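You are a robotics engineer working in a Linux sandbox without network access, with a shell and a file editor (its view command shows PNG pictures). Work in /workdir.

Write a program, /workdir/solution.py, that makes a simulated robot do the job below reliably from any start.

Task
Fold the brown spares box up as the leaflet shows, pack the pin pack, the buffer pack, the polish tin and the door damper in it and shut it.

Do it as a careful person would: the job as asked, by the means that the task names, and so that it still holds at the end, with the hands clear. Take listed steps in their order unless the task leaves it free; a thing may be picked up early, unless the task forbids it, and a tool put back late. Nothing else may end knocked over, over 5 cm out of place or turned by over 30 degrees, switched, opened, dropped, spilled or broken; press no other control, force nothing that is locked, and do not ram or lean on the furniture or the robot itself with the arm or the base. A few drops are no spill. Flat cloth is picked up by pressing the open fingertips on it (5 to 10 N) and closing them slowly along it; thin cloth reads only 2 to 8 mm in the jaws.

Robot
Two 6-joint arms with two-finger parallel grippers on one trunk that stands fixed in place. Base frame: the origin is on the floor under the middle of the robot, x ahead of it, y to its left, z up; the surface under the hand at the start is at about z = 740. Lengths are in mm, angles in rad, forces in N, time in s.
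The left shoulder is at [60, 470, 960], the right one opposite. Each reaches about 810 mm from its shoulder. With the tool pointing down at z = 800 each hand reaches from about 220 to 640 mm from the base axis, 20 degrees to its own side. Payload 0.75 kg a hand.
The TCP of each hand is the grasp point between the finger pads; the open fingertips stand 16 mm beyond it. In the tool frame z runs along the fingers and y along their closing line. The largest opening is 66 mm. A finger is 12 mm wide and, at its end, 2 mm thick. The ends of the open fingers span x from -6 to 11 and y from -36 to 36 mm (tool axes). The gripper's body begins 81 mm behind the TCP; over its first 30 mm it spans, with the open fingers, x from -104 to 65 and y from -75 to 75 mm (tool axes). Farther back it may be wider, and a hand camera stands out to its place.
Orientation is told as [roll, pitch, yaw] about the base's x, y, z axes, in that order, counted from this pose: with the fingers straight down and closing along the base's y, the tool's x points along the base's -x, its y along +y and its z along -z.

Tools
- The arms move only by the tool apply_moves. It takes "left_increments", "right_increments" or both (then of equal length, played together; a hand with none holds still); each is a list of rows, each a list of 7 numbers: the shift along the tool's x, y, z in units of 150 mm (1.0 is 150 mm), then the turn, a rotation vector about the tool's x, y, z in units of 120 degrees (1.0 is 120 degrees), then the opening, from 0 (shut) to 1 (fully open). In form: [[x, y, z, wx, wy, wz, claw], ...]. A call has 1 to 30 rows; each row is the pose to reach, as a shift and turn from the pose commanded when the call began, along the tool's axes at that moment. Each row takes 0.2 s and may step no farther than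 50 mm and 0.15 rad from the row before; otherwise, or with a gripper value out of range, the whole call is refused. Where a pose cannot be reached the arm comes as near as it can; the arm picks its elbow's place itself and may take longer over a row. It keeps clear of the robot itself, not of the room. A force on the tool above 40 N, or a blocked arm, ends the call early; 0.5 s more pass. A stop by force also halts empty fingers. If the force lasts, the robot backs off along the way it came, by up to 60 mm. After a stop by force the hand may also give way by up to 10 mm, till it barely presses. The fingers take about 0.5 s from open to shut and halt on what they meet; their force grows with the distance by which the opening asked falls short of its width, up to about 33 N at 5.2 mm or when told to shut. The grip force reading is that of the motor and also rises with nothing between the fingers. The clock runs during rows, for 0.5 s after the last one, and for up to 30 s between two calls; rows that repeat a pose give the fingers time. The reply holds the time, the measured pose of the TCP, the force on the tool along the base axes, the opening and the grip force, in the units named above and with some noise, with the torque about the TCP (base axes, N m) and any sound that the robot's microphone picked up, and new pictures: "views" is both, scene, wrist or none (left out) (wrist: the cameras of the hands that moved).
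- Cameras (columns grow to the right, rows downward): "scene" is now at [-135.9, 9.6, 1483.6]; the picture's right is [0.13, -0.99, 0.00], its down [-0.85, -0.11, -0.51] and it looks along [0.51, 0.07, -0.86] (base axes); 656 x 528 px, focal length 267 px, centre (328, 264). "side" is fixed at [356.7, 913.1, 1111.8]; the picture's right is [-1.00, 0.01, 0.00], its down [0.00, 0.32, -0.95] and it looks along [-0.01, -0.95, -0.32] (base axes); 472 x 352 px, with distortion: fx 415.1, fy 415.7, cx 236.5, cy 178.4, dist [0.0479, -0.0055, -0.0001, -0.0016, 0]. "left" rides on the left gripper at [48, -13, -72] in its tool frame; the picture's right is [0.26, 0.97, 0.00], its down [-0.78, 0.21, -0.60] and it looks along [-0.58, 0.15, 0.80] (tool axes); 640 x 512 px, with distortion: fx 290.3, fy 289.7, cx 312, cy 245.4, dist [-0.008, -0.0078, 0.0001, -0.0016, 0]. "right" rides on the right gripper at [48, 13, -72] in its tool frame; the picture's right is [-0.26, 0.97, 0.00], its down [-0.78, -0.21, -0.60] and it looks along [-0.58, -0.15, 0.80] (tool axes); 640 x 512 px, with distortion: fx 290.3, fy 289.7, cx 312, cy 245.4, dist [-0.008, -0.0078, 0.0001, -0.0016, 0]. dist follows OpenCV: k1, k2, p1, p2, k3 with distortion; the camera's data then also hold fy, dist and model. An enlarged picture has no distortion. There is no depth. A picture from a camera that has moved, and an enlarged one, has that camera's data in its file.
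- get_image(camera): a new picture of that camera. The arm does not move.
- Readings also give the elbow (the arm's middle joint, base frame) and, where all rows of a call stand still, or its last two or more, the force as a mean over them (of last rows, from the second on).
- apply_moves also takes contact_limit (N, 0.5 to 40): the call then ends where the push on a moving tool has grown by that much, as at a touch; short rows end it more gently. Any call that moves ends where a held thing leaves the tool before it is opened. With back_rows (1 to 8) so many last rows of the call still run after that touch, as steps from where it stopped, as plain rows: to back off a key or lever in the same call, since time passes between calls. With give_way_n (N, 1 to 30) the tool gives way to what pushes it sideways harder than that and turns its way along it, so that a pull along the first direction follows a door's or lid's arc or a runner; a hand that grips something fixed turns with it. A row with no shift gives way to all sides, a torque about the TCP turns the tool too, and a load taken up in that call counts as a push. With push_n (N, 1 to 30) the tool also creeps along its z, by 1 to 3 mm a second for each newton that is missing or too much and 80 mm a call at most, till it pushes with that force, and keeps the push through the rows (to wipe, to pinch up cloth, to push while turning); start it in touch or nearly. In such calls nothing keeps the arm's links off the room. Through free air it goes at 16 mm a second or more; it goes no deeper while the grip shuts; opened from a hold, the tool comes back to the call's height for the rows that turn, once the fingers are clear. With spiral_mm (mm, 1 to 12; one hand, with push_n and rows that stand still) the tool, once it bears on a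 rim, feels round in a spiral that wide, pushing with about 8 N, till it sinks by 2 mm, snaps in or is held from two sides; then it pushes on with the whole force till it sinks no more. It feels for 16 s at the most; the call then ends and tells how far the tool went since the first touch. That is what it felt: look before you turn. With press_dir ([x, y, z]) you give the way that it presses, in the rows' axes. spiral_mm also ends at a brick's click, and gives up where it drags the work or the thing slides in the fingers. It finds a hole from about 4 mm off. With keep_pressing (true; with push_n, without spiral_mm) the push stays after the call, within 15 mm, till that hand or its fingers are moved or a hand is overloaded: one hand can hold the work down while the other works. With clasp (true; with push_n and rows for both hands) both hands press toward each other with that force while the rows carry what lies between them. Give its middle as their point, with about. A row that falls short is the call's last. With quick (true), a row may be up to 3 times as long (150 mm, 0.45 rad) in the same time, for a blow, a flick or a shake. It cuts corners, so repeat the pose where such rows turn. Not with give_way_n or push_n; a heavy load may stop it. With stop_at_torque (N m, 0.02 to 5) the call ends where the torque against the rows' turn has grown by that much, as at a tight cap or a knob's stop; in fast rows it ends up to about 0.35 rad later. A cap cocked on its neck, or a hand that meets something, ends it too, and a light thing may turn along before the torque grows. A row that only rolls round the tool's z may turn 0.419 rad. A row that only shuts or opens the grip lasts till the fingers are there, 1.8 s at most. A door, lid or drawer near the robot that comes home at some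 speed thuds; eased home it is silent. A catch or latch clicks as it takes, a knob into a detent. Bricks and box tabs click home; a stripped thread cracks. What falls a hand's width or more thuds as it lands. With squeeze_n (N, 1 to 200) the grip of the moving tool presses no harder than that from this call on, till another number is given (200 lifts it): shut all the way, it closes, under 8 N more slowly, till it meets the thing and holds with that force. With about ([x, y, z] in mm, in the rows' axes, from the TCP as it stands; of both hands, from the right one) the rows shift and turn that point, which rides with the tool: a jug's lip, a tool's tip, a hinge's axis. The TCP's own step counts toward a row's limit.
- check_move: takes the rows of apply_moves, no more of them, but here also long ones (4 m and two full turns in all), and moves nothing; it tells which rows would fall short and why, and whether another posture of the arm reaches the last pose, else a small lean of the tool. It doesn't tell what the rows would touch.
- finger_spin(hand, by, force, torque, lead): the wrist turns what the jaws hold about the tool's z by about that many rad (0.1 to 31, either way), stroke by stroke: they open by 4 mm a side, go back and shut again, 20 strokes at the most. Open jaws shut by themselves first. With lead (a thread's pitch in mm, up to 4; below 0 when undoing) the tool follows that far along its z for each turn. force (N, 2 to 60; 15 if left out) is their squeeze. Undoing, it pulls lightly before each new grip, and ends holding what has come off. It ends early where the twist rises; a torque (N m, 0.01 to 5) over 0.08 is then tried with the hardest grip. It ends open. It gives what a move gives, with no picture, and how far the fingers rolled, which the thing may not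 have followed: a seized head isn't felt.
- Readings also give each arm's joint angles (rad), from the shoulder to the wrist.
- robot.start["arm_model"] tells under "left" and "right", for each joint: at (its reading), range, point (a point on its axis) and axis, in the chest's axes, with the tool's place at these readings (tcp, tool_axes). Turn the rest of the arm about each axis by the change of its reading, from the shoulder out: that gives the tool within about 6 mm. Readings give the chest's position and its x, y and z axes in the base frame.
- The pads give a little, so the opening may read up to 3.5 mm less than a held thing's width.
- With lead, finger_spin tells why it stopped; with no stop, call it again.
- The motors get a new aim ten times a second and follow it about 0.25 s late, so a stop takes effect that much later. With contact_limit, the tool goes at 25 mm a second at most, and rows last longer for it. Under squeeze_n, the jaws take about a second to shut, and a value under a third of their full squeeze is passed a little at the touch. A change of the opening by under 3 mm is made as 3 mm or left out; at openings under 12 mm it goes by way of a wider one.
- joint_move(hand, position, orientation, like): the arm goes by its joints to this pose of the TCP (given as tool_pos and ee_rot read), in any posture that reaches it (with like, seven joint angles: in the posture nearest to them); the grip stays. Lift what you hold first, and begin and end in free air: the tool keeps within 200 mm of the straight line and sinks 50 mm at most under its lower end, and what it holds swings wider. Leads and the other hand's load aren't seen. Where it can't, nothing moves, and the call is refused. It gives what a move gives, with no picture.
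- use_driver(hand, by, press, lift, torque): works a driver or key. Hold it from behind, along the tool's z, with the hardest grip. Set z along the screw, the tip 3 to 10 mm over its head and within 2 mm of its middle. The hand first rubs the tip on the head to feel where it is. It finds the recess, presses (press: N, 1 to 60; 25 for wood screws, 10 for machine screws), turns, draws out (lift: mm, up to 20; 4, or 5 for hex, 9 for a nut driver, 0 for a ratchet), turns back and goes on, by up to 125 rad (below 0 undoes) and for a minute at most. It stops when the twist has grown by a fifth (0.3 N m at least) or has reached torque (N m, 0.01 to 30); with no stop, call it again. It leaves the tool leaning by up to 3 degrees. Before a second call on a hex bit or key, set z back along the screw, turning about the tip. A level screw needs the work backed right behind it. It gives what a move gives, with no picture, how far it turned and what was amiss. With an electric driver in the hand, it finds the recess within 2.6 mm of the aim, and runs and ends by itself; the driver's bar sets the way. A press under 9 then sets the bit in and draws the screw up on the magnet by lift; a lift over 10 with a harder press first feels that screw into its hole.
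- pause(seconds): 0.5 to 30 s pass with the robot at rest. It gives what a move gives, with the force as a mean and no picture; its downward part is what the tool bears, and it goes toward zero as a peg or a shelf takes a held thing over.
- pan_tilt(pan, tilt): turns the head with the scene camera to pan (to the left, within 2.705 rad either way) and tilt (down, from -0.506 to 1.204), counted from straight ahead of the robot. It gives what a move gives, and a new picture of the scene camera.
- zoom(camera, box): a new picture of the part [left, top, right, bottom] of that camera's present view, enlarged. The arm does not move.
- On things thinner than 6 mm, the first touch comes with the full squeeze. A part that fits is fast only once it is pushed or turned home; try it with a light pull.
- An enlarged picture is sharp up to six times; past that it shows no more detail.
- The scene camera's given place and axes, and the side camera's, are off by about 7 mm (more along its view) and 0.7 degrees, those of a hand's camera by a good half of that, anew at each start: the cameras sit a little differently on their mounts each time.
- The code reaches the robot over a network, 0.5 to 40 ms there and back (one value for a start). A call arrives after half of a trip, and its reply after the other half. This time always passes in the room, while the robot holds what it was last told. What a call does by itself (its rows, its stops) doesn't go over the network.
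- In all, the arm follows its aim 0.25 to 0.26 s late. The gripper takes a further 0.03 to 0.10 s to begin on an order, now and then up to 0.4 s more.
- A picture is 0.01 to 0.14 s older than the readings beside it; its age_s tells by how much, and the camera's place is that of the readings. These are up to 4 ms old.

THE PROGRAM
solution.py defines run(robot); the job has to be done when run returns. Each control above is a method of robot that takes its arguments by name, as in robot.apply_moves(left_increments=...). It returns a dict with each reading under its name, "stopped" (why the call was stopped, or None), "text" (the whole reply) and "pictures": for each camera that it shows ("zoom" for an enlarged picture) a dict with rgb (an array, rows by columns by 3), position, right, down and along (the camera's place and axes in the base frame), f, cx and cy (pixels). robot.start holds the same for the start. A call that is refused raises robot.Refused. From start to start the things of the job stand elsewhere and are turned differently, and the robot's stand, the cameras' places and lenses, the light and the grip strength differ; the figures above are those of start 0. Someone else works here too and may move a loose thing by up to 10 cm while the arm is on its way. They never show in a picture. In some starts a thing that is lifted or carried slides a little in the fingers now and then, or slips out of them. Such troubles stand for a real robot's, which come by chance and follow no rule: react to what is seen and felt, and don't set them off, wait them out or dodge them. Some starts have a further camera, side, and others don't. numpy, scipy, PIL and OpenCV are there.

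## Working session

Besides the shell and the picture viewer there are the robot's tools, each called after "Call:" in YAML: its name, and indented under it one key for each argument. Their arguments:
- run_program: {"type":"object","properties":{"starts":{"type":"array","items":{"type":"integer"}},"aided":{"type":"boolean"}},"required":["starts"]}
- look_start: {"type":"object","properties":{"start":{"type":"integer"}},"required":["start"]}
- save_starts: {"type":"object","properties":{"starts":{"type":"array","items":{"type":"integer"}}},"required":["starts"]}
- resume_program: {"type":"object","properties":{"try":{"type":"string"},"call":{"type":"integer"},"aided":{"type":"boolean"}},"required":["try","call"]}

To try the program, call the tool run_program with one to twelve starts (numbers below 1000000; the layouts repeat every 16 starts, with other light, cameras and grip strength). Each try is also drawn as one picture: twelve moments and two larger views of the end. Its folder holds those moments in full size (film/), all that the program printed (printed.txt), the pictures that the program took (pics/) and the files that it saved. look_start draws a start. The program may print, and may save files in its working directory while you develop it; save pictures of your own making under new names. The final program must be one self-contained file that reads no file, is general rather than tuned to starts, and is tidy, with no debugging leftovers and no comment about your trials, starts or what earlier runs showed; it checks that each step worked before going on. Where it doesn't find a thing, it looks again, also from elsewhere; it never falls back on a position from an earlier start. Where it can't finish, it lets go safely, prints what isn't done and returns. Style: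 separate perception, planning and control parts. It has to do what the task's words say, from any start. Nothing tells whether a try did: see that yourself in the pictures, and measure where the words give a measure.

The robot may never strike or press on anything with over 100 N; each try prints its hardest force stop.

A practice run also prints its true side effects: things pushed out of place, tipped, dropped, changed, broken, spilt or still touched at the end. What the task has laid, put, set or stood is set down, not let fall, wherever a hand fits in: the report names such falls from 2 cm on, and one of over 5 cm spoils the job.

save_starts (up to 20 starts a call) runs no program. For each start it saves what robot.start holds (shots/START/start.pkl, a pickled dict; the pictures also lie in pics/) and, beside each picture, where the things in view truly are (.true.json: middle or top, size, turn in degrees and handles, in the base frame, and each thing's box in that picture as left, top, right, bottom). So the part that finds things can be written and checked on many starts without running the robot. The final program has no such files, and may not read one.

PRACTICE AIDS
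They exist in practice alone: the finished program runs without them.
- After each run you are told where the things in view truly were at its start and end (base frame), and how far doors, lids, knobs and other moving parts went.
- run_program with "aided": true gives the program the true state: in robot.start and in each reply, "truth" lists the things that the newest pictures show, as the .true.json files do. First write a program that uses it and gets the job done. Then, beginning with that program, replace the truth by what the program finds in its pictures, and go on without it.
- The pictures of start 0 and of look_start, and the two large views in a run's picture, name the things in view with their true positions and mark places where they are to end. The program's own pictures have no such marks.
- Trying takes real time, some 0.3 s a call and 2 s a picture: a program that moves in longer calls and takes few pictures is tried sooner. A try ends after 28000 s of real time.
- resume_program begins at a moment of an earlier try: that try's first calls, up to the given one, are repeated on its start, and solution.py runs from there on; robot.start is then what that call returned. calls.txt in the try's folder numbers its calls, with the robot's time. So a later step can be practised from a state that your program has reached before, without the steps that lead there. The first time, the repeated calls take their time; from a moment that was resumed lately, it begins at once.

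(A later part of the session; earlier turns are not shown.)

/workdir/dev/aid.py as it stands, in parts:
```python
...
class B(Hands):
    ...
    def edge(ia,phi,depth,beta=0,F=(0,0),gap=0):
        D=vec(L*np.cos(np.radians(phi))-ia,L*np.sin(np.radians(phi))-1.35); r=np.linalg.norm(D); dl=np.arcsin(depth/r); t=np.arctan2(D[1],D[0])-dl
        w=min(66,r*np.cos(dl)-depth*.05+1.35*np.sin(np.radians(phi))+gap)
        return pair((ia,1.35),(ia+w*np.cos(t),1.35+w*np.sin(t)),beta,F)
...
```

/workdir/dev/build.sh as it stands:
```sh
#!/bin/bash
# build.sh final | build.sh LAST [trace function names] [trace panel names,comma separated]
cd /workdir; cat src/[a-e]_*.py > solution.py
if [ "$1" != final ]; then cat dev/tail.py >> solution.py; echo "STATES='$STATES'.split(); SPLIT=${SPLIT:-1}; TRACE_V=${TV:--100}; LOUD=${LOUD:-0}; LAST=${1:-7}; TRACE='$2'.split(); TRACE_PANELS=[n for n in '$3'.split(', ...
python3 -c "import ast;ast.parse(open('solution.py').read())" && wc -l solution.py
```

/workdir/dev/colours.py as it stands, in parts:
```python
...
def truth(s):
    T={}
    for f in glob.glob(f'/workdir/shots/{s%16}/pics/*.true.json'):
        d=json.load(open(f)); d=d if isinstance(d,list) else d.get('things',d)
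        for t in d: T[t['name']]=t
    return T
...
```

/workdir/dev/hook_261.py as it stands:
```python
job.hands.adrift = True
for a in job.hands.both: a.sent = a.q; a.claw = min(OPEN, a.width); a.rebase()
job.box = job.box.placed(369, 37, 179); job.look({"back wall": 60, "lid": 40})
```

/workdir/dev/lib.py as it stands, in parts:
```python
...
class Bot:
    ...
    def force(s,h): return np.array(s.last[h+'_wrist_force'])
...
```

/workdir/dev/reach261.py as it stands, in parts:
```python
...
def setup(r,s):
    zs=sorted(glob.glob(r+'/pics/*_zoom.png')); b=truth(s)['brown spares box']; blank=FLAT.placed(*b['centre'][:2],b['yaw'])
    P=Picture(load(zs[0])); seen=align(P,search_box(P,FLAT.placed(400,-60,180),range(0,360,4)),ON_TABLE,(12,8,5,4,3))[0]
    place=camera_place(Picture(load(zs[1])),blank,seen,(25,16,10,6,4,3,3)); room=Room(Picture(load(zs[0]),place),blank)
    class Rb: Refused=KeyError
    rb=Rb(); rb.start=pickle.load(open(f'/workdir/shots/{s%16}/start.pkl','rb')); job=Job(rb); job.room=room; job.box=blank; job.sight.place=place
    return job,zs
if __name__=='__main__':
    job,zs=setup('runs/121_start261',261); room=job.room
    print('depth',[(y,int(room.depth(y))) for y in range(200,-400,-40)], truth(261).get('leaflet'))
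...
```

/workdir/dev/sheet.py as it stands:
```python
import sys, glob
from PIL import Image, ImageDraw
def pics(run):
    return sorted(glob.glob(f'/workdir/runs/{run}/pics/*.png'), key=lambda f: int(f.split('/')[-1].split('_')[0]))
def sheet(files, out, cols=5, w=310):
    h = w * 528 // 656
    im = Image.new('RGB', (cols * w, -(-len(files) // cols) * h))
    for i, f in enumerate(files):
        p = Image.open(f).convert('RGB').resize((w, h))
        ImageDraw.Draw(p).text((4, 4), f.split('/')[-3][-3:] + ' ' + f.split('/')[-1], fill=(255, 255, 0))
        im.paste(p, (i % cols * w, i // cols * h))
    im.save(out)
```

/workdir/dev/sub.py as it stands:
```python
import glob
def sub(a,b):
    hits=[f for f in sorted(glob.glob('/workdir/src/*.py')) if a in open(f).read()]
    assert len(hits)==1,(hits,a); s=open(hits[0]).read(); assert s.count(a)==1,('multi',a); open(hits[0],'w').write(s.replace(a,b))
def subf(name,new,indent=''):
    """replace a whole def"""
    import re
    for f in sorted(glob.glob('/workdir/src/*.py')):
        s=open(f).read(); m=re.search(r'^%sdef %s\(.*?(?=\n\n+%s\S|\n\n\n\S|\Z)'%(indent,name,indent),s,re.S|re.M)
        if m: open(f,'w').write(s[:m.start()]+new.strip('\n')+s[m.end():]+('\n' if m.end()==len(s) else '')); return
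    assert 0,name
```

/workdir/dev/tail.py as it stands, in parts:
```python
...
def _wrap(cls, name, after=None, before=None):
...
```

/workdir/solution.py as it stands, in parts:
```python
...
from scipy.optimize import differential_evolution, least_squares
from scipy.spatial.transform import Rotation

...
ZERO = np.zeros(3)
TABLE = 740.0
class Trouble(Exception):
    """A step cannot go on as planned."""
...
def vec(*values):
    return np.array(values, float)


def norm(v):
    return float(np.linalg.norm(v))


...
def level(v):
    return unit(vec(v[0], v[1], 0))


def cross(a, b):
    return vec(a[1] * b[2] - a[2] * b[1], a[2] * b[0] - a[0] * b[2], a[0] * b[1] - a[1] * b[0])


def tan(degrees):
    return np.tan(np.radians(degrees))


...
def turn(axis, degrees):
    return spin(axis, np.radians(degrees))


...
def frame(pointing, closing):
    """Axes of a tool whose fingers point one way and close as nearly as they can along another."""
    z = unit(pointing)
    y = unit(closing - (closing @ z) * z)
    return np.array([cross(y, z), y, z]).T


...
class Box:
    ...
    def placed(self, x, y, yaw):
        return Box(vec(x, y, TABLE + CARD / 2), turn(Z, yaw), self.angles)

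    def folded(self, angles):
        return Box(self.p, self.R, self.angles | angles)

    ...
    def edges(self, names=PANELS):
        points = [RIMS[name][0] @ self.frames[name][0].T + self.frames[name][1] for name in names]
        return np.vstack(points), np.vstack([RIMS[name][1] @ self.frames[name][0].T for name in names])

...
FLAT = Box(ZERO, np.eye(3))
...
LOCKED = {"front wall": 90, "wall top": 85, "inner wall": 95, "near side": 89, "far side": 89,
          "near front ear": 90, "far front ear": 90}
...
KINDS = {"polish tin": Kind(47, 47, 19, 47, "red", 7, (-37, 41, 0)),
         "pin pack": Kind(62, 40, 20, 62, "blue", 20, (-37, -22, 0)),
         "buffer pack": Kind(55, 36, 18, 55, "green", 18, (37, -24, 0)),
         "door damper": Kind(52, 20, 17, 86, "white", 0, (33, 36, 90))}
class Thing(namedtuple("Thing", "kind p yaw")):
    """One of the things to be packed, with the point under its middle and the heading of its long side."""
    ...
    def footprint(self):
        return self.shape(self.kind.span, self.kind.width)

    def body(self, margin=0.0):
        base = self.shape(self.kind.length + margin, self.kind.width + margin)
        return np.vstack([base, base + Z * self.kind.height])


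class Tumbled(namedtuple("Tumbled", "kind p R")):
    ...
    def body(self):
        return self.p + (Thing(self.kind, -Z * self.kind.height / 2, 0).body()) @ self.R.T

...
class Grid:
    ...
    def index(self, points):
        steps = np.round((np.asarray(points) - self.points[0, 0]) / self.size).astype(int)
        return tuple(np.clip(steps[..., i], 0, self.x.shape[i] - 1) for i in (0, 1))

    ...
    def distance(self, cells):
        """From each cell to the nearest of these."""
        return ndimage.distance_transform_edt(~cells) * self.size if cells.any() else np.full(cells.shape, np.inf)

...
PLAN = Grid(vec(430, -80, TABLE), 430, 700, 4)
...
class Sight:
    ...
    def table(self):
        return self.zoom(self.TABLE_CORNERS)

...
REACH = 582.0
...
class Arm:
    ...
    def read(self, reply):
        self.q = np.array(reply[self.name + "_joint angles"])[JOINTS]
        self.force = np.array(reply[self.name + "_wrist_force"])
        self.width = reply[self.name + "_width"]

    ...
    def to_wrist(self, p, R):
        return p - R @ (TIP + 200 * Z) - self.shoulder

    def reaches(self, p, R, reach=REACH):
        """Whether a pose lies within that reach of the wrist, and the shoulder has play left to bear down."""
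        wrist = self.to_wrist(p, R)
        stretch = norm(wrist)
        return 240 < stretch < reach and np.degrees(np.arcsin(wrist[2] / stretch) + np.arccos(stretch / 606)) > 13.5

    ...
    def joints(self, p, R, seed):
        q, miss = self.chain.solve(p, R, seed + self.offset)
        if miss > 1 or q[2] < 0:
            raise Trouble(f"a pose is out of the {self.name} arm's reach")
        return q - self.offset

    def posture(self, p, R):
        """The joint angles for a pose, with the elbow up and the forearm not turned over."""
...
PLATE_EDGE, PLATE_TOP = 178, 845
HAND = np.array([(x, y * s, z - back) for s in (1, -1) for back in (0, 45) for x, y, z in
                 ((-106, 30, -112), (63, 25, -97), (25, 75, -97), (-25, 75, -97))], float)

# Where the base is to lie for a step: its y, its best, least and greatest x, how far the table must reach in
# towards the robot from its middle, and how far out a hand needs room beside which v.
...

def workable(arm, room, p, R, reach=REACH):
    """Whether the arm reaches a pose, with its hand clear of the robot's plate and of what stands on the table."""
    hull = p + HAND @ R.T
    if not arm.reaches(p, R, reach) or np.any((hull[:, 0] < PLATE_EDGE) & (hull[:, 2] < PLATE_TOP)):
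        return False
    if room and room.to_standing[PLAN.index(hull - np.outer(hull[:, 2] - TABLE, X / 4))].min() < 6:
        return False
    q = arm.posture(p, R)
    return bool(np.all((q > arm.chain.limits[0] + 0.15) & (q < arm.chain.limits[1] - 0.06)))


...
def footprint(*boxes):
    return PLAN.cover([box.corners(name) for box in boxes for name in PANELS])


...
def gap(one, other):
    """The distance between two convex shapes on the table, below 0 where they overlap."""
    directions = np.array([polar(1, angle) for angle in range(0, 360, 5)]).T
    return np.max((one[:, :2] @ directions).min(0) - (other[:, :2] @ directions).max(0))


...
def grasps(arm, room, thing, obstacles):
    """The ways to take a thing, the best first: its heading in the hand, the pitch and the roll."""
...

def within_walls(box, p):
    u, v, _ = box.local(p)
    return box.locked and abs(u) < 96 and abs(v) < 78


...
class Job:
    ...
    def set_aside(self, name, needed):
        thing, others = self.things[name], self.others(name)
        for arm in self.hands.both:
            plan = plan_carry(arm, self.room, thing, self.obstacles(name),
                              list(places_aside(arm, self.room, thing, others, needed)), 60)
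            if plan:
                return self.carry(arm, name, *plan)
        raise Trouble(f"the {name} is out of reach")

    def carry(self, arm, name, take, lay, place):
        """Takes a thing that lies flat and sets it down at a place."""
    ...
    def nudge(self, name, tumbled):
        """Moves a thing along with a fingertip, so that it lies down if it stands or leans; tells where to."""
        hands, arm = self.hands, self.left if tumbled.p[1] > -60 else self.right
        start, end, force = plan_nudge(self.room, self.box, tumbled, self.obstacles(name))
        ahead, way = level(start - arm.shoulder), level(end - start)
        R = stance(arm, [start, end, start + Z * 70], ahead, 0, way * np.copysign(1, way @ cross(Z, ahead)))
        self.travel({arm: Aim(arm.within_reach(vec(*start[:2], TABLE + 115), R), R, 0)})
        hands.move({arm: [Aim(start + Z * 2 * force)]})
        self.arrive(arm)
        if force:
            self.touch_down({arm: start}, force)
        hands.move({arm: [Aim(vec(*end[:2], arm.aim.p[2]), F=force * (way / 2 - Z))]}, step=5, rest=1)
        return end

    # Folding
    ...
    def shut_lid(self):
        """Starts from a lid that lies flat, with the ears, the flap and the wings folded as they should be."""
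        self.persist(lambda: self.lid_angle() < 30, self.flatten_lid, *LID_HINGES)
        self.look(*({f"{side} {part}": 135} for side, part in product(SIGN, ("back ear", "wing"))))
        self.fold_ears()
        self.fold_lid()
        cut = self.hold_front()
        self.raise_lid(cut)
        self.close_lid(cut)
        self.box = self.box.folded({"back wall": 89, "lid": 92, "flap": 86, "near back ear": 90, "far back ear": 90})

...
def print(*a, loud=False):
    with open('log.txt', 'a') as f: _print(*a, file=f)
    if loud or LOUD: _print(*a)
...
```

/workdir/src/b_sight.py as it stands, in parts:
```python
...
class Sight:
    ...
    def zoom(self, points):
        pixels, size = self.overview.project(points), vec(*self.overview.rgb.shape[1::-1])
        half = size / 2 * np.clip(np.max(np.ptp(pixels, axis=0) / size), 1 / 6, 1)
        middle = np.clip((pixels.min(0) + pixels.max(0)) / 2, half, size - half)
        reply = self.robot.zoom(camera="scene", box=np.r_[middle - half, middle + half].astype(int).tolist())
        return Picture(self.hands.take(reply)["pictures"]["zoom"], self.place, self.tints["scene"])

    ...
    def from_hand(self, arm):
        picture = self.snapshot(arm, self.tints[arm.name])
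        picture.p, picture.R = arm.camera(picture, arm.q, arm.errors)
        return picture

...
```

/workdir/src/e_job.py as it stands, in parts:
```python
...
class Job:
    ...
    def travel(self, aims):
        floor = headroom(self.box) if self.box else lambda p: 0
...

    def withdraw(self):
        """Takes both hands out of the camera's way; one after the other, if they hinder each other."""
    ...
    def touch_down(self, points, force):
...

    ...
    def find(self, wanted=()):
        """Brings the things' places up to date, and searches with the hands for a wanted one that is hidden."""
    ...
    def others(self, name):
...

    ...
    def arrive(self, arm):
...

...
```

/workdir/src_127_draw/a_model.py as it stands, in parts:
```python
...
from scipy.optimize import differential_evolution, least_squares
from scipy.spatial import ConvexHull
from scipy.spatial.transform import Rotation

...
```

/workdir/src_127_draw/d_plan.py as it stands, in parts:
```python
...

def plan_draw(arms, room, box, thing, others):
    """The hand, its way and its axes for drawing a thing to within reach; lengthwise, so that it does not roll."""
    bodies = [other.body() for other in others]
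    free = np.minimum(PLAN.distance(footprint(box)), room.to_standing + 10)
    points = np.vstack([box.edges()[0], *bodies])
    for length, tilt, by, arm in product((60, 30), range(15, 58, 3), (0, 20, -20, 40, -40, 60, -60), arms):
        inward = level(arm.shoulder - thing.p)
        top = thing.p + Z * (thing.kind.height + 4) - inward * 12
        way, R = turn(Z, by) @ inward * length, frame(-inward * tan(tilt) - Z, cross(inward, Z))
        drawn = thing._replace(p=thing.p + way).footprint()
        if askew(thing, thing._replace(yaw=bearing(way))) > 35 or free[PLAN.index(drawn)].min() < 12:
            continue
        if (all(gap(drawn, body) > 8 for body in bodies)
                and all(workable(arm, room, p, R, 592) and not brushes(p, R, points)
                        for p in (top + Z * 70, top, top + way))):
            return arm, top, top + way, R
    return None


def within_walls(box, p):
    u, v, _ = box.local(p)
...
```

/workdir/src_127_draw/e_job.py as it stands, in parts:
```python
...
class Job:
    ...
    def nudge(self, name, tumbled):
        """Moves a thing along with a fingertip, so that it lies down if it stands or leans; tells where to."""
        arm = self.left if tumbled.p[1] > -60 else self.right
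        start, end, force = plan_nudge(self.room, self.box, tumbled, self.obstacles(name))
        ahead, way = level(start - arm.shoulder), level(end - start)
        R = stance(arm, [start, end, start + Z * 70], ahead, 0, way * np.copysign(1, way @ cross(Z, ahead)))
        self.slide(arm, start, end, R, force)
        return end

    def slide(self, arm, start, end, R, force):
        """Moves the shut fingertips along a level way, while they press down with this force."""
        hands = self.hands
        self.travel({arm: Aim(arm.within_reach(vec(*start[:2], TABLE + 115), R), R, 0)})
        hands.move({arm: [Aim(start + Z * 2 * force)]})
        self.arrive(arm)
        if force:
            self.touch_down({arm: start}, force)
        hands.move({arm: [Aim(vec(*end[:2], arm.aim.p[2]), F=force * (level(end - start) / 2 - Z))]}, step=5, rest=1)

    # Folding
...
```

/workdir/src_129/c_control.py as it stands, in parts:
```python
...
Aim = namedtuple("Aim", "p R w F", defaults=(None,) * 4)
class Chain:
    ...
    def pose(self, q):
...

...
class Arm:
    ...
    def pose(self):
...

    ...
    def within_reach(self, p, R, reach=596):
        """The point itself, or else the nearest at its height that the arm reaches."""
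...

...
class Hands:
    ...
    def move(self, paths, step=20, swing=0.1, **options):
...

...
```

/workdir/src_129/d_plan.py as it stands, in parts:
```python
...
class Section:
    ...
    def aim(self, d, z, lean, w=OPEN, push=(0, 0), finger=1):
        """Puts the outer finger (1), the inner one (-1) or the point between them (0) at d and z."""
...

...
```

Call:
resume_program:
  try: "121_start261"
  call: 452
  aided: true

```text
start 261: the program ran to its end; ended at 794 s after 20 calls; force stops 0; side effects: none; picture: runs/134_start261/film.png
truly, at the start (base frame, mm): brown spares box middle [416.0, -169.0, 741.0], turned -162.0 degrees; pin pack middle [567.0, 215.0, 750.0], turned -64.0 degrees; brown spares box inside top [416.0, -171.0, 743.0], turned -162.0 degrees; buffer pack middle [430.0, 109.0, 749.0], turned -111.0 degrees; polish tin middle [561.0, 129.0, 749.0], turned -4.0 degrees; door damper middle [598.0, 33.0, 748.0], turned -105.0 degrees; brown spares box front wall middle [383.0, -67.0, 741.0], turned to -0.0 degrees (shut 90.0, open 0.0); brown spares box right front ear middle [267.0, -104.0, 741.0], turned to -0.0 degrees (shut 90.0, open 0.0); brown spares box wall top middle [374.0, -39.0, 741.0], turned to -0.0 degrees (shut 90.0, open 0.0); brown spares box inner wall middle [366.0, -12.0, 741.0], turned to -0.0 degrees (shut 90.0, open 0.0); brown spares box right side middle [299.0, -206.0, 741.0], turned to 0.0 degrees (shut 90.0, open 0.0); brown spares box left front ear middle [499.0, -30.0, 741.0], turned to -0.0 degrees (shut 90.0, open 0.0); brown spares box left side middle [532.0, -132.0, 741.0], turned to 0.0 degrees (shut 90.0, open 0.0); brown spares box back wall middle [448.0,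 -271.0, 741.0], turned to -0.0 degrees (shut 90.0, open 0.0); brown spares box right back ear middle [332.0, -308.0, 741.0], turned to 0.0 degrees (shut 90.0, open 0.0); brown spares box left back ear middle [564.0, -234.0, 741.0], turned to 0.0 degrees (shut 90.0, open 0.0)
truly, at the end (base frame, mm): brown spares box middle [369.0, 37.0, 741.0], turned 179.0 degrees; pin pack middle [567.0, 215.0, 750.0], turned -64.0 degrees; brown spares box inside top [369.0, 35.0, 743.0], turned 179.0 degrees; buffer pack middle [431.0, 213.0, 749.0], turned -35.0 degrees; polish tin middle [405.0, -5.0, 752.0], turned -64.0 degrees; door damper middle [657.0, 35.0, 748.0], turned -108.0 degrees; brown spares box lid flap middle [365.0, -218.0, 884.0], turned to 1.4 degrees (shut 90.0, open 0.0); brown spares box lid middle [366.0, -146.0, 818.0], turned to 11.5 degrees (shut 90.0, open 0.0); brown spares box right lid wing middle [255.0, -147.0, 821.0], turned to 0.1 degrees (shut 90.0, open 0.0); brown spares box left lid wing middle [478.0, -150.0, 821.0], turned to 0.1 degrees (shut 90.0, open 0.0); brown spares box wall top middle [370.0, 115.0, 793.0], turned to 83.8 degrees (shut 90.0, open 0.0); brown spares box front wall middle [370.0, 119.0, 767.0], turned to 89.5 degrees (shut 90.0, open 0.0); brown spares box inner wall middle [370.0, 112.0, 768.0], turned to 95.3 degrees (shut 90.0, open 0.0)
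truly, parts that move: brown spares box front wall turns from 90 (shut) to 0 (open) degrees: -0 at the start, -0 to 89.5 on the way, 89.5 at the end; brown spares box right front ear turns from 90 (shut) to 0 (open) degrees: -0 at the start, -0 to -0 on the way, -0 at the end; brown spares box wall top turns from 90 (shut) to 0 (open) degrees: -0 at the start, -0 to 83.8 on the way, 83.8 at the end; brown spares box inner wall turns from 90 (shut) to 0 (open) degrees: -0 at the start, -0 to 95.3 on the way, 95.3 at the end; brown spares box right side turns from 90 (shut) to 0 (open) degrees: 0 at the start, 0 to 0 on the way, 0 at the end; brown spares box left front ear turns from 90 (shut) to 0 (open) degrees: -0 at the start, -0 to -0 on the way, -0 at the end; brown spares box left side turns from 90 (shut) to 0 (open) degrees: 0 at the start, 0 to 90 on the way, 90 at the end; brown spares box back wall turns from 90 (shut) to 0 (open) degrees: -0 at the start, -0 to 30.4 on the way, 30.4 at the end
END call 434 t 794 FW 90 top 84 IW 95 li 12 | pol(-38,45,12) pin(-200,-174,9) buf(-64,-172,8) doo(-290,5,8)
```

```bash
cd /workdir && cut -c1-260 runs/134_start261/log.txt
```

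```text
   #422 see (366,40,180) err(-2,3,1) BW 29 li 13 nbe 93 fbe 91
head [654.  50. 740.] 71 [-0.5  0.4 -0.8] standing 30.463092423455635
6 1.133 every row is in reach
10 1.151 every row is in reach
13 1.166 every row is in reach
16 1.181 every row is in reach
19 1.197 every row is in reach
22 1.214 every row is in reach
25 1.233 every row is in reach
END call 434 t 794 FW 90 top 84 IW 95 li 12 | pol(-38,45,12) pin(-200,-174,9) buf(-64,-172,8) doo(-290,5,8)
```

```bash
cd /workdir && cp -r src src_133 && PYTHONPATH=dev python3 - <<'E'
from sub import *
sub("from scipy.spatial.transform import Rotation","from scipy.spatial import ConvexHull\nfrom scipy.spatial.transform import Rotation")
sub("""(25, 75, -97), (-25, 75, -97))], float)
""","""(25, 75, -97), (-25, 75, -97))], float)
HAND_FACES = ConvexHull([ZERO, *HAND]).equations
""")
sub('''def workable(arm, room, p, R, reach=REACH):
    """Whether the arm reaches a pose, with its hand clear of the robot's plate and of what stands on the table."""
    hull = p + HAND @ R.T
    if not arm.reaches(p, R, reach) or np.any((hull[:, 0] < PLATE_EDGE) & (hull[:, 2] < PLATE_TOP)):
        return False
    if room and room.to_standing[PLAN.index(hull - np.outer(hull[:, 2] - TABLE, X / 4))].min() < 6:
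        return False
    q = arm.posture(p, R)
    return bool(np.all((q > arm.chain.limits[0] + 0.15) & (q < arm.chain.limits[1] - 0.06)))
''','''def unhindered(arm, room, p, R, spare):
    """Whether the hand is clear of the robot's plate and of what stands on the table, with play left in the joints."""
    hull = p + HAND @ R.T
    if np.any((hull[:, 0] < PLATE_EDGE) & (hull[:, 2] < PLATE_TOP)):
        return False
    if room and room.to_standing[PLAN.index(hull - np.outer(hull[:, 2] - TABLE, X / 4))].min() < 6:
        return False
    q = arm.posture(p, R)
    return bool(np.all((q > arm.chain.limits[0] + 0.15) & (q < arm.chain.limits[1] - spare)))


def workable(arm, room, p, R, reach=REACH):
    return arm.reaches(p, R, reach) and unhindered(arm, room, p, R, 0.06)


def brushes(p, R, points):
    """Whether a hand with shut fingers comes too near to any of the points."""
    return np.any(np.max((points - p) @ R @ HAND_FACES[:, :3].T + HAND_FACES[:, 3], axis=1) < 10)
''')
sub('''def within_walls(box, p):''','''def plan_draw(arms, room, box, thing, others):
    """The hand, its way and its axes for drawing a thing within reach by its top, well behind the nearest edge."""
    kind, arm = thing.kind, min(arms, key=lambda arm: norm(thing.p - arm.shoulder))
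    inward, along = level(arm.shoulder - thing.p), turn(Z, thing.yaw) @ X
    nearer = thing.p + along * (along @ inward) * (kind.length - kind.width) / 2
    bodies = [other.body() for other in others]
    to_card, points = PLAN.distance(footprint(box)), np.vstack([box.edges()[0], *bodies])
    for behind, length, by, tilt in product((24, 18, 12), (60, 30), (0, 30, -30, 60, -60), range(38, 55, 4)):
        top = nearer + inward * (kind.width / 2 - behind) + Z * (kind.height + 7)
        way, R = turn(Z, by) @ inward * length, frame(-inward * tan(tilt) - Z, cross(inward, Z))
        drawn = thing._replace(p=thing.p + way).footprint()
        if to_card[PLAN.index(drawn)].min() < 12 or any(gap(drawn, body) < 8 for body in bodies):
            continue
        if all(norm(arm.to_wrist(p, R)) < 588 and unhindered(arm, room, p, R, 0.035) and not brushes(p, R, points)
               for p in (top + Z * 70, top, top + way)):
            return arm, top, top + way, R
    raise Trouble("a thing lies out of reach")


def within_walls(box, p):''')
sub('''        raise Trouble(f"the {name} is out of reach")

    def carry''','''        return self.slide(*plan_draw(self.hands.both, self.room, self.box, thing, others), 6)

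    def carry''')
sub('''        hands, arm = self.hands, self.left if tumbled.p[1] > -60 else self.right
''','''        arm = self.left if tumbled.p[1] > -60 else self.right
''')
sub('''way * np.copysign(1, way @ cross(Z, ahead)))
''','''way * np.copysign(1, way @ cross(Z, ahead)))
        self.slide(arm, start, end, R, force)
        return end

    def slide(self, arm, start, end, R, force):
        """Moves the shut fingertips along a level way, while they press down with this force."""
        hands = self.hands
''')
sub('''F=force * (way / 2 - Z))]}, step=5, rest=1)
        return end
''','''F=force * (level(end - start) / 2 - Z))]}, step=5, rest=1)
''')
E
dev/build.sh final; awk 'length>120' solution.py; cat > dev/reachmap.py <<'E'
exec(open('/workdir/dev/reach261.py').read().split("if __name__=='__main__':\n    job")[0])
job,zs=setup('runs/121_start261',261); room=job.room; K=KINDS[sys.argv[1] if sys.argv[1:] else 'door damper']
box=FLAT.placed(369,37,179).folded(LOCKED).folded({'back wall':30,'lid':12,'near back ear':90,'far back ear':90})
def can(t): return any(next(grasps(a,room,t,[]),None) for a in job.hands.both if norm(t.p-a.shoulder)<800)
def draw(t):
    try: d=plan_draw(job.hands.both,room,box,t,[])
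    except Trouble: return '-'
    return 'D' if norm(d[2]-d[1])>40 else 'd'
ys=range(150,-160,-30); print('    ',*['%5d'%y for y in ys])
for x in (700,680,660,640,620):
    row=[]
    for y in ys:
        if room.to_standing[PLAN.index(vec(x,y,0))]<15: row.append('    #'); continue
        ts=[Thing(K,vec(x,y,TABLE),yaw) for yaw in (0,45,90,135)]
        row.append('%5s'%''.join('g' if can(t) else draw(t) for t in ts))
    print(x,*row,flush=True)
E
time python3 dev/reachmap.py
```

```text
2216 solution.py
       150   120    90    60    30     0   -30   -60   -90  -120  -150
700  gggg  DDDD  DDDD     #     #     #     #     #     #     #     #
680  gggg  gggg  DDDD  DDDD     #     #     #     #     #     #     #
660  gggg  gggg  gggg  DDDD  DDDD  ----  DDDD  DDDD  gggg  gggg  gggg
640  gggg  gggg  gggg  gggg  DDDD  D-DD  DDDD  gggg  gggg  gggg  gggg
620  gggg  gggg  gggg  gggg  gggg  DDDD  gggg  gggg  gggg  gggg  gggg
real	0m15.626s
user	0m15.332s
sys	0m0.126s
```

```bash
cd /workdir && cat > dev/hook_slide.py <<'E'
exec(open('/workdir/dev/hook_261.py').read(), globals(), locals())
def _slid(job, r, arm, start, end, R, force):
    job.sight.zoom([start - 50, start + 50]); t = SPY.truth['door damper']
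    print('   #%d slid' % SPY.n, arm.name, start, end, 'tilt %.0f' % np.degrees(np.arccos(-R[2, 2])), 'tip', arm.pose()[0], 'F', arm.force, t['centre'], t['yaw'], t.get('tilt'))
_wrap(Job, 'slide', after=_slid)
_wrap(Job, 'touch_down', after=lambda job, r, points, force: print('   down', *[(a.pose()[0], a.force, '%.3f' % a.q[1]) for a in points]))
E
STATES="261_750.5" HOOK="$(cat dev/hook_slide.py)" dev/build.sh 5
```

```text
2351 solution.py
```

Call:
resume_program:
  try: "121_start261"
  call: 452
  aided: true

```text
start 261: the program ran to its end; ended at 1288 s after 279 calls; force stops 0; side effects: none; picture: runs/135_start261/film.png
truly, at the start (base frame, mm): brown spares box middle [416.0, -169.0, 741.0], turned -162.0 degrees; pin pack middle [567.0, 215.0, 750.0], turned -64.0 degrees; brown spares box inside top [416.0, -171.0, 743.0], turned -162.0 degrees; buffer pack middle [430.0, 109.0, 749.0], turned -111.0 degrees; polish tin middle [561.0, 129.0, 749.0], turned -4.0 degrees; door damper middle [598.0, 33.0, 748.0], turned -105.0 degrees; brown spares box front wall middle [383.0, -67.0, 741.0], turned to -0.0 degrees (shut 90.0, open 0.0); brown spares box right front ear middle [267.0, -104.0, 741.0], turned to -0.0 degrees (shut 90.0, open 0.0); brown spares box wall top middle [374.0, -39.0, 741.0], turned to -0.0 degrees (shut 90.0, open 0.0); brown spares box inner wall middle [366.0, -12.0, 741.0], turned to -0.0 degrees (shut 90.0, open 0.0); brown spares box right side middle [299.0, -206.0, 741.0], turned to 0.0 degrees (shut 90.0, open 0.0); brown spares box left front ear middle [499.0, -30.0, 741.0], turned to -0.0 degrees (shut 90.0, open 0.0); brown spares box left side middle [532.0, -132.0, 741.0],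 turned to 0.0 degrees (shut 90.0, open 0.0); brown spares box back wall middle [448.0, -271.0, 741.0], turned to -0.0 degrees (shut 90.0, open 0.0); brown spares box right back ear middle [332.0, -308.0, 741.0], turned to 0.0 degrees (shut 90.0, open 0.0); brown spares box left back ear middle [564.0, -234.0, 741.0], turned to 0.0 degrees (shut 90.0, open 0.0)
truly, at the end (base frame, mm): brown spares box middle [369.0, 37.0, 741.0], turned 179.0 degrees; pin pack middle [406.0, 61.0, 753.0], turned -90.0 degrees; brown spares box inside top [369.0, 35.0, 743.0], turned 179.0 degrees; buffer pack middle [331.0, 59.0, 752.0], turned -90.0 degrees; polish tin middle [405.0, -5.0, 752.0], turned -64.0 degrees; door damper middle [668.0, 31.0, 748.0], turned -113.0 degrees; brown spares box lid flap middle [365.0, -218.0, 884.0], turned to 1.4 degrees (shut 90.0, open 0.0); brown spares box lid middle [366.0, -146.0, 818.0], turned to 11.5 degrees (shut 90.0, open 0.0); brown spares box right lid wing middle [255.0, -147.0, 821.0], turned to 0.1 degrees (shut 90.0, open 0.0); brown spares box left lid wing middle [478.0, -150.0, 821.0], turned to 0.1 degrees (shut 90.0, open 0.0); brown spares box wall top middle [370.0, 115.0, 793.0], turned to 83.8 degrees (shut 90.0, open 0.0); brown spares box front wall middle [370.0, 119.0, 767.0], turned to 89.5 degrees (shut 90.0, open 0.0); brown spares box inner wall middle [370.0, 112.0, 768.0], turned to 95.3 degrees (shut 90.0, open 0.0)
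truly, parts that move: brown spares box front wall turns from 90 (shut) to 0 (open) degrees: -0 at the start, -0 to 89.5 on the way, 89.5 at the end; brown spares box right front ear turns from 90 (shut) to 0 (open) degrees: -0 at the start, -0 to -0 on the way, -0 at the end; brown spares box wall top turns from 90 (shut) to 0 (open) degrees: -0 at the start, -0 to 83.8 on the way, 83.8 at the end; brown spares box inner wall turns from 90 (shut) to 0 (open) degrees: -0 at the start, -0 to 95.3 on the way, 95.3 at the end; brown spares box right side turns from 90 (shut) to 0 (open) degrees: 0 at the start, 0 to 90 on the way, 90 at the end; brown spares box left front ear turns from 90 (shut) to 0 (open) degrees: -0 at the start, -0 to -0 on the way, -0 at the end; brown spares box left side turns from 90 (shut) to 0 (open) degrees: 0 at the start, 0 to 90 on the way, 90 at the end; brown spares box back wall turns from 90 (shut) to 0 (open) degrees: -0 at the start, -0 to 30.4 on the way, 30.4 at the end
   #488 TROUBLE a hand fell short of its aim @ slide:1754 _crease:2323
   #504 TROUBLE a hand fell short of its aim @ slide:1754 _crease:2323
   #519 TROUBLE a hand fell short of its aim @ slide:1754 _crease:2323
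   #578 TROUBLE a hand fell short of its aim @ slide:1754 _crease:2323
   #596 TROUBLE a hand fell short of its aim @ slide:1754 _crease:2323
   #608 TROUBLE a hand fell short of its aim @ slide:1754 _crease:2323
FAILED 5 the hands cannot be taken clear
```

```bash
cd /workdir && cut -c1-260 runs/135_start261/log.txt
```

```text
   #422 see (366,40,180) err(-2,3,1) BW 29 li 13 nbe 93 fbe 91
STEP 5 pack the things call 422 t 781
   down (array([666.3,  44.6, 761.6]), array([-3.6,  3.7,  8.2]), '1.182')
   #435 slid left [666.9  46.2 764. ] [617.9  80.8 764. ] tilt 50 tip [613.3  86.9 745.2] F [ 5.7 -3.6 -2. ] [658.0, 35.0, 748.0] -108.0 0
   down (array([668.6,  45.8, 762.5]), array([-4. ,  2.3,  7.4]), '1.187')
   #452 slid left [667.9  45.2 764. ] [618.9  79.8 764. ] tilt 50 tip [614.1  85.8 745.1] F [ 6.9 -4.1 -3. ] [659.0, 35.0, 748.0] -108.0 0
   down (array([669.8,  45.5, 761.6]), array([ 3.2, -2.7,  5.9]), '1.196')
   #470 slid left [667.9  45.7 764. ] [618.9  80.4 764. ] tilt 50 tip [614.1  87.1 745.1] F [ 6.5 -3.7 -1.2] [660.0, 34.0, 748.0] -109.0 0
   down (array([669.5,  43.9, 762.7]), array([-4.1,  4.2,  8.9]), '1.175')
   #488 left hand out of reach, approached as far as the arm can: row 10 (row 10: the arm can't take that pose from this posture; short by 11.0 mm and 0.035 rad)
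   #488 TROUBLE a hand fell short of its aim @ slide:1754 _crease:2323
   down (array([668.6,  42.4, 762. ]), array([-2.6,  2.4,  7.4]), '1.178')
   #504 left hand out of reach, approached as far as the arm can: row 10 (row 10: the arm can't take that pose from this posture; short by 10.0 mm and 0.035 rad)
   #504 TROUBLE a hand fell short of its aim @ slide:1754 _crease:2323
   down (array([672.3,  45.9, 762.3]), array([-1.9,  1.9,  6.1]), '1.183')
   #519 left hand out of reach, approached as far as the arm can: row 10 (row 10: the arm can't take that pose from this posture; short by 6.0 mm and 0.017 rad)
   #519 TROUBLE a hand fell short of its aim @ slide:1754 _crease:2323
   #526 carry l pin pack (562,220)->(403,62) tilt 0 roll 0
   #548 carry l buffer pack (426,217)->(329,64) tilt 0 roll 0
   down (array([672.4,  42.6, 763. ]), array([-2.1,  2. ,  6.3]), '1.190')
   #578 left hand out of reach, approached as far as the arm can: row 11 (row 11: the arm can't take that pose from this posture; short by 7.0 mm and 0.035 rad)
   #578 TROUBLE a hand fell short of its aim @ slide:1754 _crease:2323
   down (array([673.9,  43.9, 762.2]), array([ 4.2, -2. ,  5.9]), '1.194')
   #596 left hand out of reach, approached as far as the arm can: row 11 (row 11: the arm can't take that pose from this posture; short by 12.0 mm and 0.052 rad)
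   #596 TROUBLE a hand fell short of its aim @ slide:1754 _crease:2323
   down (array([674.2,  45.1, 763.1]), array([-4.3,  3.5,  6.3]), '1.190')
   #608 left hand out of reach, approached as far as the arm can: row 11 (row 11: the arm can't take that pose from this posture; short by 10.0 mm and 0.035 rad)
   #608 TROUBLE a hand fell short of its aim @ slide:1754 _crease:2323
   down (array([669.6,  47.5, 761.6]), array([-4.7,  3.1,  5.5]), '1.189')
   #621 slid left [668.9  47.  764. ] [619.8  81.5 764. ] tilt 50 tip [616.2  88.  745.1] F [ 6.2 -2.8 -1.8] [665.0, 32.0, 748.0] -111.0 0
   down (array([671.8,  47.6, 762.2]), array([-0.6, -0.2,  8. ]), '1.175')
   #638 left hand out of reach, approached as far as the arm can: row 10 (row 10: the arm can't take that pose from this posture; short by 12.0 mm and 0.052 rad)
   #638 TROUBLE a hand fell short of its aim @ slide:1754 _crease:2323
   down (array([671.7,  45.9, 762.3]), array([-2.1,  1.3,  7.7]), '1.180')
   #651 left hand out of reach, approached as far as the arm can: row 10 (row 10: the arm can't take that pose from this posture; short by 7.0 mm and 0.035 rad)
   #651 TROUBLE a hand fell short of its aim @ slide:1754 _crease:2323
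   down (array([674. ,  46.8, 761.4]), array([-1.6,  2.4,  7.4]), '1.189')
   #670 slid left [672.9  46.  764. ] [623.8  80.4 764. ] tilt 54 tip [616.2  85.5 745.7] F [ 7.3 -4.4 -0.1] [668.0, 31.0, 748.0] -113.0 0
   down (array([672.3,  44.4, 761.6]), array([-2.8,  2.6,  5.9]), '1.189')
   #682 slid left [672.9  45.  764. ] [623.8  79.5 764. ] tilt 54 tip [617.2  83.4 745.3] F [ 5.4 -5.6 -2.5] [668.0, 31.0, 748.0] -113.0 0
   #684 left hand out of reach, approached as far as the arm can: row 2 (row 2: the arm can't take that pose from this posture; short by 6.0 mm and 0.017 rad)
   #688 left hand out of reach, approached as far as the arm can: row 2 (row 2: the arm can't take that pose from this posture; short by 25.0 mm and 0.017 rad)
   #689 left hand out of reach, approached as far as the arm can: row 2 (row 2: the arm can't take that pose from this posture; short by 34.0 mm and 0.087 rad)
   #691 left hand out of reach, approached as far as the arm can: row 2 (row 2: the arm can't take that pose from this posture; short by 30.0 mm and 0.105 rad)
   #694 left hand out of reach, approached as far as the arm can: row 2 (row 2: the arm can't take that pose from this posture; short by 32.0 mm and 0.105 rad)
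   #694 TROUBLE the hands cannot be taken clear @ withdraw:1470
FAILED 5 the hands cannot be taken clear
```

```bash
cd /workdir && cat > dev/hook_draw.py <<'E'
exec(open('/workdir/dev/hook_261.py').read(), globals(), locals())
def experiment(job):
    job.find(KINDS); H = job.hands; n = 'door damper'; thing = job.things[n]; others = job.others(n)
    def tr():
        job.sight.zoom([thing.p - 50, thing.p + 50]); t = SPY.truth[n]; return t['centre'], t['yaw'], t.get('tilt')
    arm, top, end, R = plan_draw(H.both, job.room, job.box, thing, others); way = level(end - top)
    def rz(p): return '%.1f %.1f' % (norm((p - arm.shoulder)[:2]), p[2])
    def say(*a): print(*a, 'aim', rz(arm.aim.p), 'at', rz(arm.pose()[0]), 'F', np.int32([arm.force @ way, arm.force[2]]), 'q4 %.2f' % arm.q[4], *tr())
    job.travel({arm: Aim(arm.within_reach(vec(*top[:2], TABLE + 115), R), R, 0)})
    H.move({arm: [Aim(top + Z * 12)]}); job.arrive(arm); say('above')
    job.touch_down({arm: top}, 6); say('down')
    for k in range(9):
        H.move({arm: [Aim(arm.aim.p + way * 3, turn(cross(Z, way), -0.7) @ arm.aim.R, F=6 * (way * 0.3 - Z))]}, step=4, rest=1); say('drag'); job.sight.from_hand(arm)
    job.withdraw(); print(*tr())
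experiment(job)
E
STATES="261_750.5" HOOK="$(cat dev/hook_draw.py)" dev/build.sh 4
```

```text
2360 solution.py
```

Call:
resume_program:
  try: "121_start261"
  call: 452
  aided: true

```text
start 261: the program ran to its end; ended at 807 s after 47 calls; force stops 0; side effects: none; picture: runs/136_start261/film.png
truly, at the start (base frame, mm): brown spares box middle [416.0, -169.0, 741.0], turned -162.0 degrees; pin pack middle [567.0, 215.0, 750.0], turned -64.0 degrees; brown spares box inside top [416.0, -171.0, 743.0], turned -162.0 degrees; buffer pack middle [430.0, 109.0, 749.0], turned -111.0 degrees; polish tin middle [561.0, 129.0, 749.0], turned -4.0 degrees; door damper middle [598.0, 33.0, 748.0], turned -105.0 degrees; brown spares box front wall middle [383.0, -67.0, 741.0], turned to -0.0 degrees (shut 90.0, open 0.0); brown spares box right front ear middle [267.0, -104.0, 741.0], turned to -0.0 degrees (shut 90.0, open 0.0); brown spares box wall top middle [374.0, -39.0, 741.0], turned to -0.0 degrees (shut 90.0, open 0.0); brown spares box inner wall middle [366.0, -12.0, 741.0], turned to -0.0 degrees (shut 90.0, open 0.0); brown spares box right side middle [299.0, -206.0, 741.0], turned to 0.0 degrees (shut 90.0, open 0.0); brown spares box left front ear middle [499.0, -30.0, 741.0], turned to -0.0 degrees (shut 90.0, open 0.0); brown spares box left side middle [532.0, -132.0, 741.0], turned to 0.0 degrees (shut 90.0, open 0.0); brown spares box back wall middle [448.0, -271.0, 741.0], turned to -0.0 degrees (shut 90.0, open 0.0); brown spares box right back ear middle [332.0, -308.0, 741.0], turned to 0.0 degrees (shut 90.0, open 0.0); brown spares box left back ear middle [564.0, -234.0, 741.0], turned to 0.0 degrees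 (shut 90.0, open 0.0)
truly, at the end (base frame, mm): brown spares box middle [369.0, 37.0, 741.0], turned 179.0 degrees; pin pack middle [567.0, 215.0, 750.0], turned -64.0 degrees; brown spares box inside top [369.0, 35.0, 743.0], turned 179.0 degrees; buffer pack middle [431.0, 213.0, 749.0], turned -35.0 degrees; polish tin middle [405.0, -5.0, 752.0], turned -64.0 degrees; door damper middle [657.0, 35.0, 748.0], turned -108.0 degrees; brown spares box lid flap middle [365.0, -218.0, 884.0], turned to 1.4 degrees (shut 90.0, open 0.0); brown spares box lid middle [366.0, -146.0, 818.0], turned to 11.5 degrees (shut 90.0, open 0.0); brown spares box right lid wing middle [255.0, -147.0, 821.0], turned to 0.1 degrees (shut 90.0, open 0.0); brown spares box left lid wing middle [478.0, -150.0, 821.0], turned to 0.1 degrees (shut 90.0, open 0.0); brown spares box wall top middle [370.0, 115.0, 793.0], turned to 83.8 degrees (shut 90.0, open 0.0); brown spares box front wall middle [370.0, 119.0, 767.0], turned to 89.5 degrees (shut 90.0, open 0.0); brown spares box inner wall middle [370.0, 112.0, 768.0], turned to 95.3 degrees (shut 90.0, open 0.0)
truly, parts that move: brown spares box front wall turns from 90 (shut) to 0 (open) degrees: -0 at the start, -0 to 89.5 on the way, 89.5 at the end; brown spares box right front ear turns from 90 (shut) to 0 (open) degrees: -0 at the start, -0 to -0 on the way, -0 at the end; brown spares box wall top turns from 90 (shut) to 0 (open) degrees: -0 at the start, -0 to 83.8 on the way, 83.8 at the end; brown spares box inner wall turns from 90 (shut) to 0 (open) degrees: -0 at the start, -0 to 95.3 on the way, 95.3 at the end; brown spares box right side turns from 90 (shut) to 0 (open) degrees: 0 at the start, 0 to 0 on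 the way, 0 at the end; brown spares box left front ear turns from 90 (shut) to 0 (open) degrees: -0 at the start, -0 to -0 on the way, -0 at the end; brown spares box left side turns from 90 (shut) to 0 (open) degrees: 0 at the start, 0 to 90 on the way, 90 at the end; brown spares box back wall turns from 90 (shut) to 0 (open) degrees: -0 at the start, -0 to 30.4 on the way, 30.4 at the end
END call 461 t 807 FW 90 top 84 IW 95 li 12 | pol(-38,45,12) pin(-200,-174,9) buf(-64,-172,8) doo(-290,5,8)
```

```bash
cd /workdir && cut -c1-260 runs/136_start261/log.txt; PYTHONPATH=dev python3 - <<'E'
from sheet import *
import glob
f=sorted(glob.glob('runs/136_start261/pics/*_left.png'))[-9:]
sheet(f[:6],'/tmp/s.png',3,520)
E
```

```text
   #422 see (366,40,180) err(-2,3,1) BW 29 li 13 nbe 93 fbe 91
above aim 740.1 776.0 at 740.3 777.1 F [-10  -1] q4 0.29 [657.0, 35.0, 748.0] -108.0 0
down aim 740.4 761.4 at 740.4 761.4 F [4 6] q4 0.27 [657.0, 35.0, 748.0] -108.0 0
drag aim 737.4 761.4 at 736.5 761.8 F [-8  3] q4 0.28 [657.0, 35.0, 748.0] -108.0 0
drag aim 734.4 761.4 at 732.8 762.2 F [-2  5] q4 0.29 [657.0, 35.0, 748.0] -108.0 0
drag aim 731.4 761.4 at 730.6 762.4 F [-7  3] q4 0.29 [657.0, 35.0, 748.0] -108.0 0
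drag aim 728.4 761.4 at 727.2 762.5 F [-8  3] q4 0.31 [657.0, 35.0, 748.0] -108.0 0
drag aim 725.4 761.4 at 722.5 757.9 F [-4  0] q4 0.33 [657.0, 35.0, 748.0] -108.0 0
drag aim 722.4 761.4 at 717.9 753.1 F [-5 -2] q4 0.34 [657.0, 35.0, 748.0] -108.0 0
drag aim 719.4 761.4 at 712.1 744.9 F [-8 -2] q4 0.34 [657.0, 35.0, 748.0] -108.0 0
drag aim 716.4 761.4 at 708.9 744.3 F [-8 -2] q4 0.35 [657.0, 35.0, 748.0] -108.0 0
drag aim 713.4 761.4 at 707.2 744.6 F [-9 -2] q4 0.36 [657.0, 35.0, 748.0] -108.0 0
[657.0, 35.0, 748.0] -108.0 0
END call 461 t 807 FW 90 top 84 IW 95 li 12 | pol(-38,45,12) pin(-200,-174,9) buf(-64,-172,8) doo(-290,5,8)
```

View /tmp/s.png

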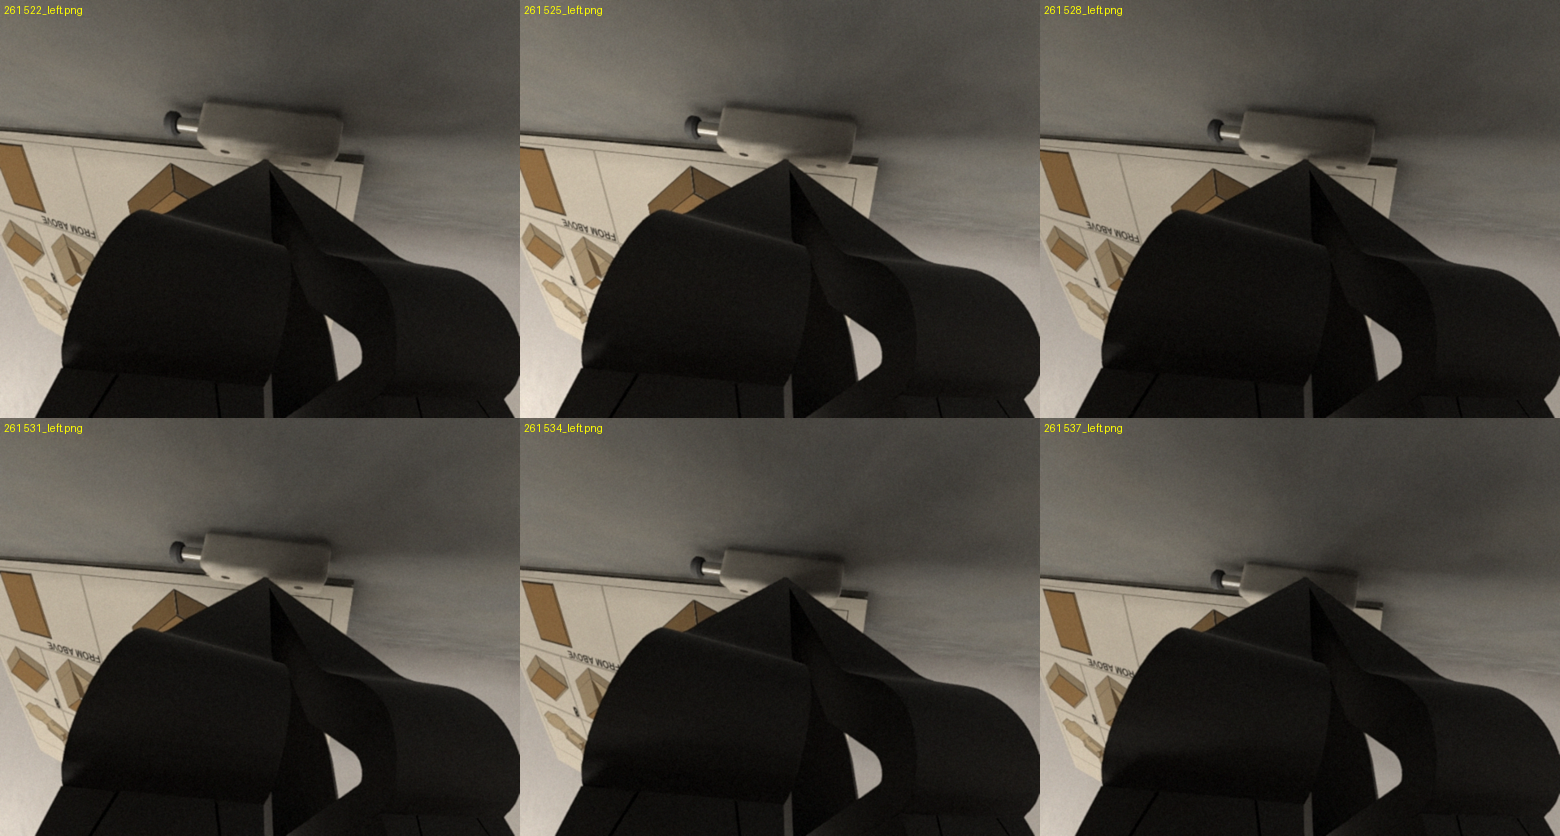

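```bash
cd /workdir && python3 - <<'E'
s=open('dev/hook_draw.py').read()
s=s.replace("    def rz(p)","    R = turn(cross(Z, way), -3) @ R @ turn(Z, 163); print('q', arm.posture(top, R), 'hull', (top + HAND @ R.T)[:, 2].min())\n    def rz(p)")
s=s.replace("way * 3, turn(cross(Z, way), -0.7)","way * 4, turn(cross(Z, way), -0.8)")
open('dev/hook_draw2.py','w').write(s)
E
STATES="261_750.5" HOOK="$(cat dev/hook_draw2.py)" dev/build.sh 4
```

```text
2361 solution.py
```

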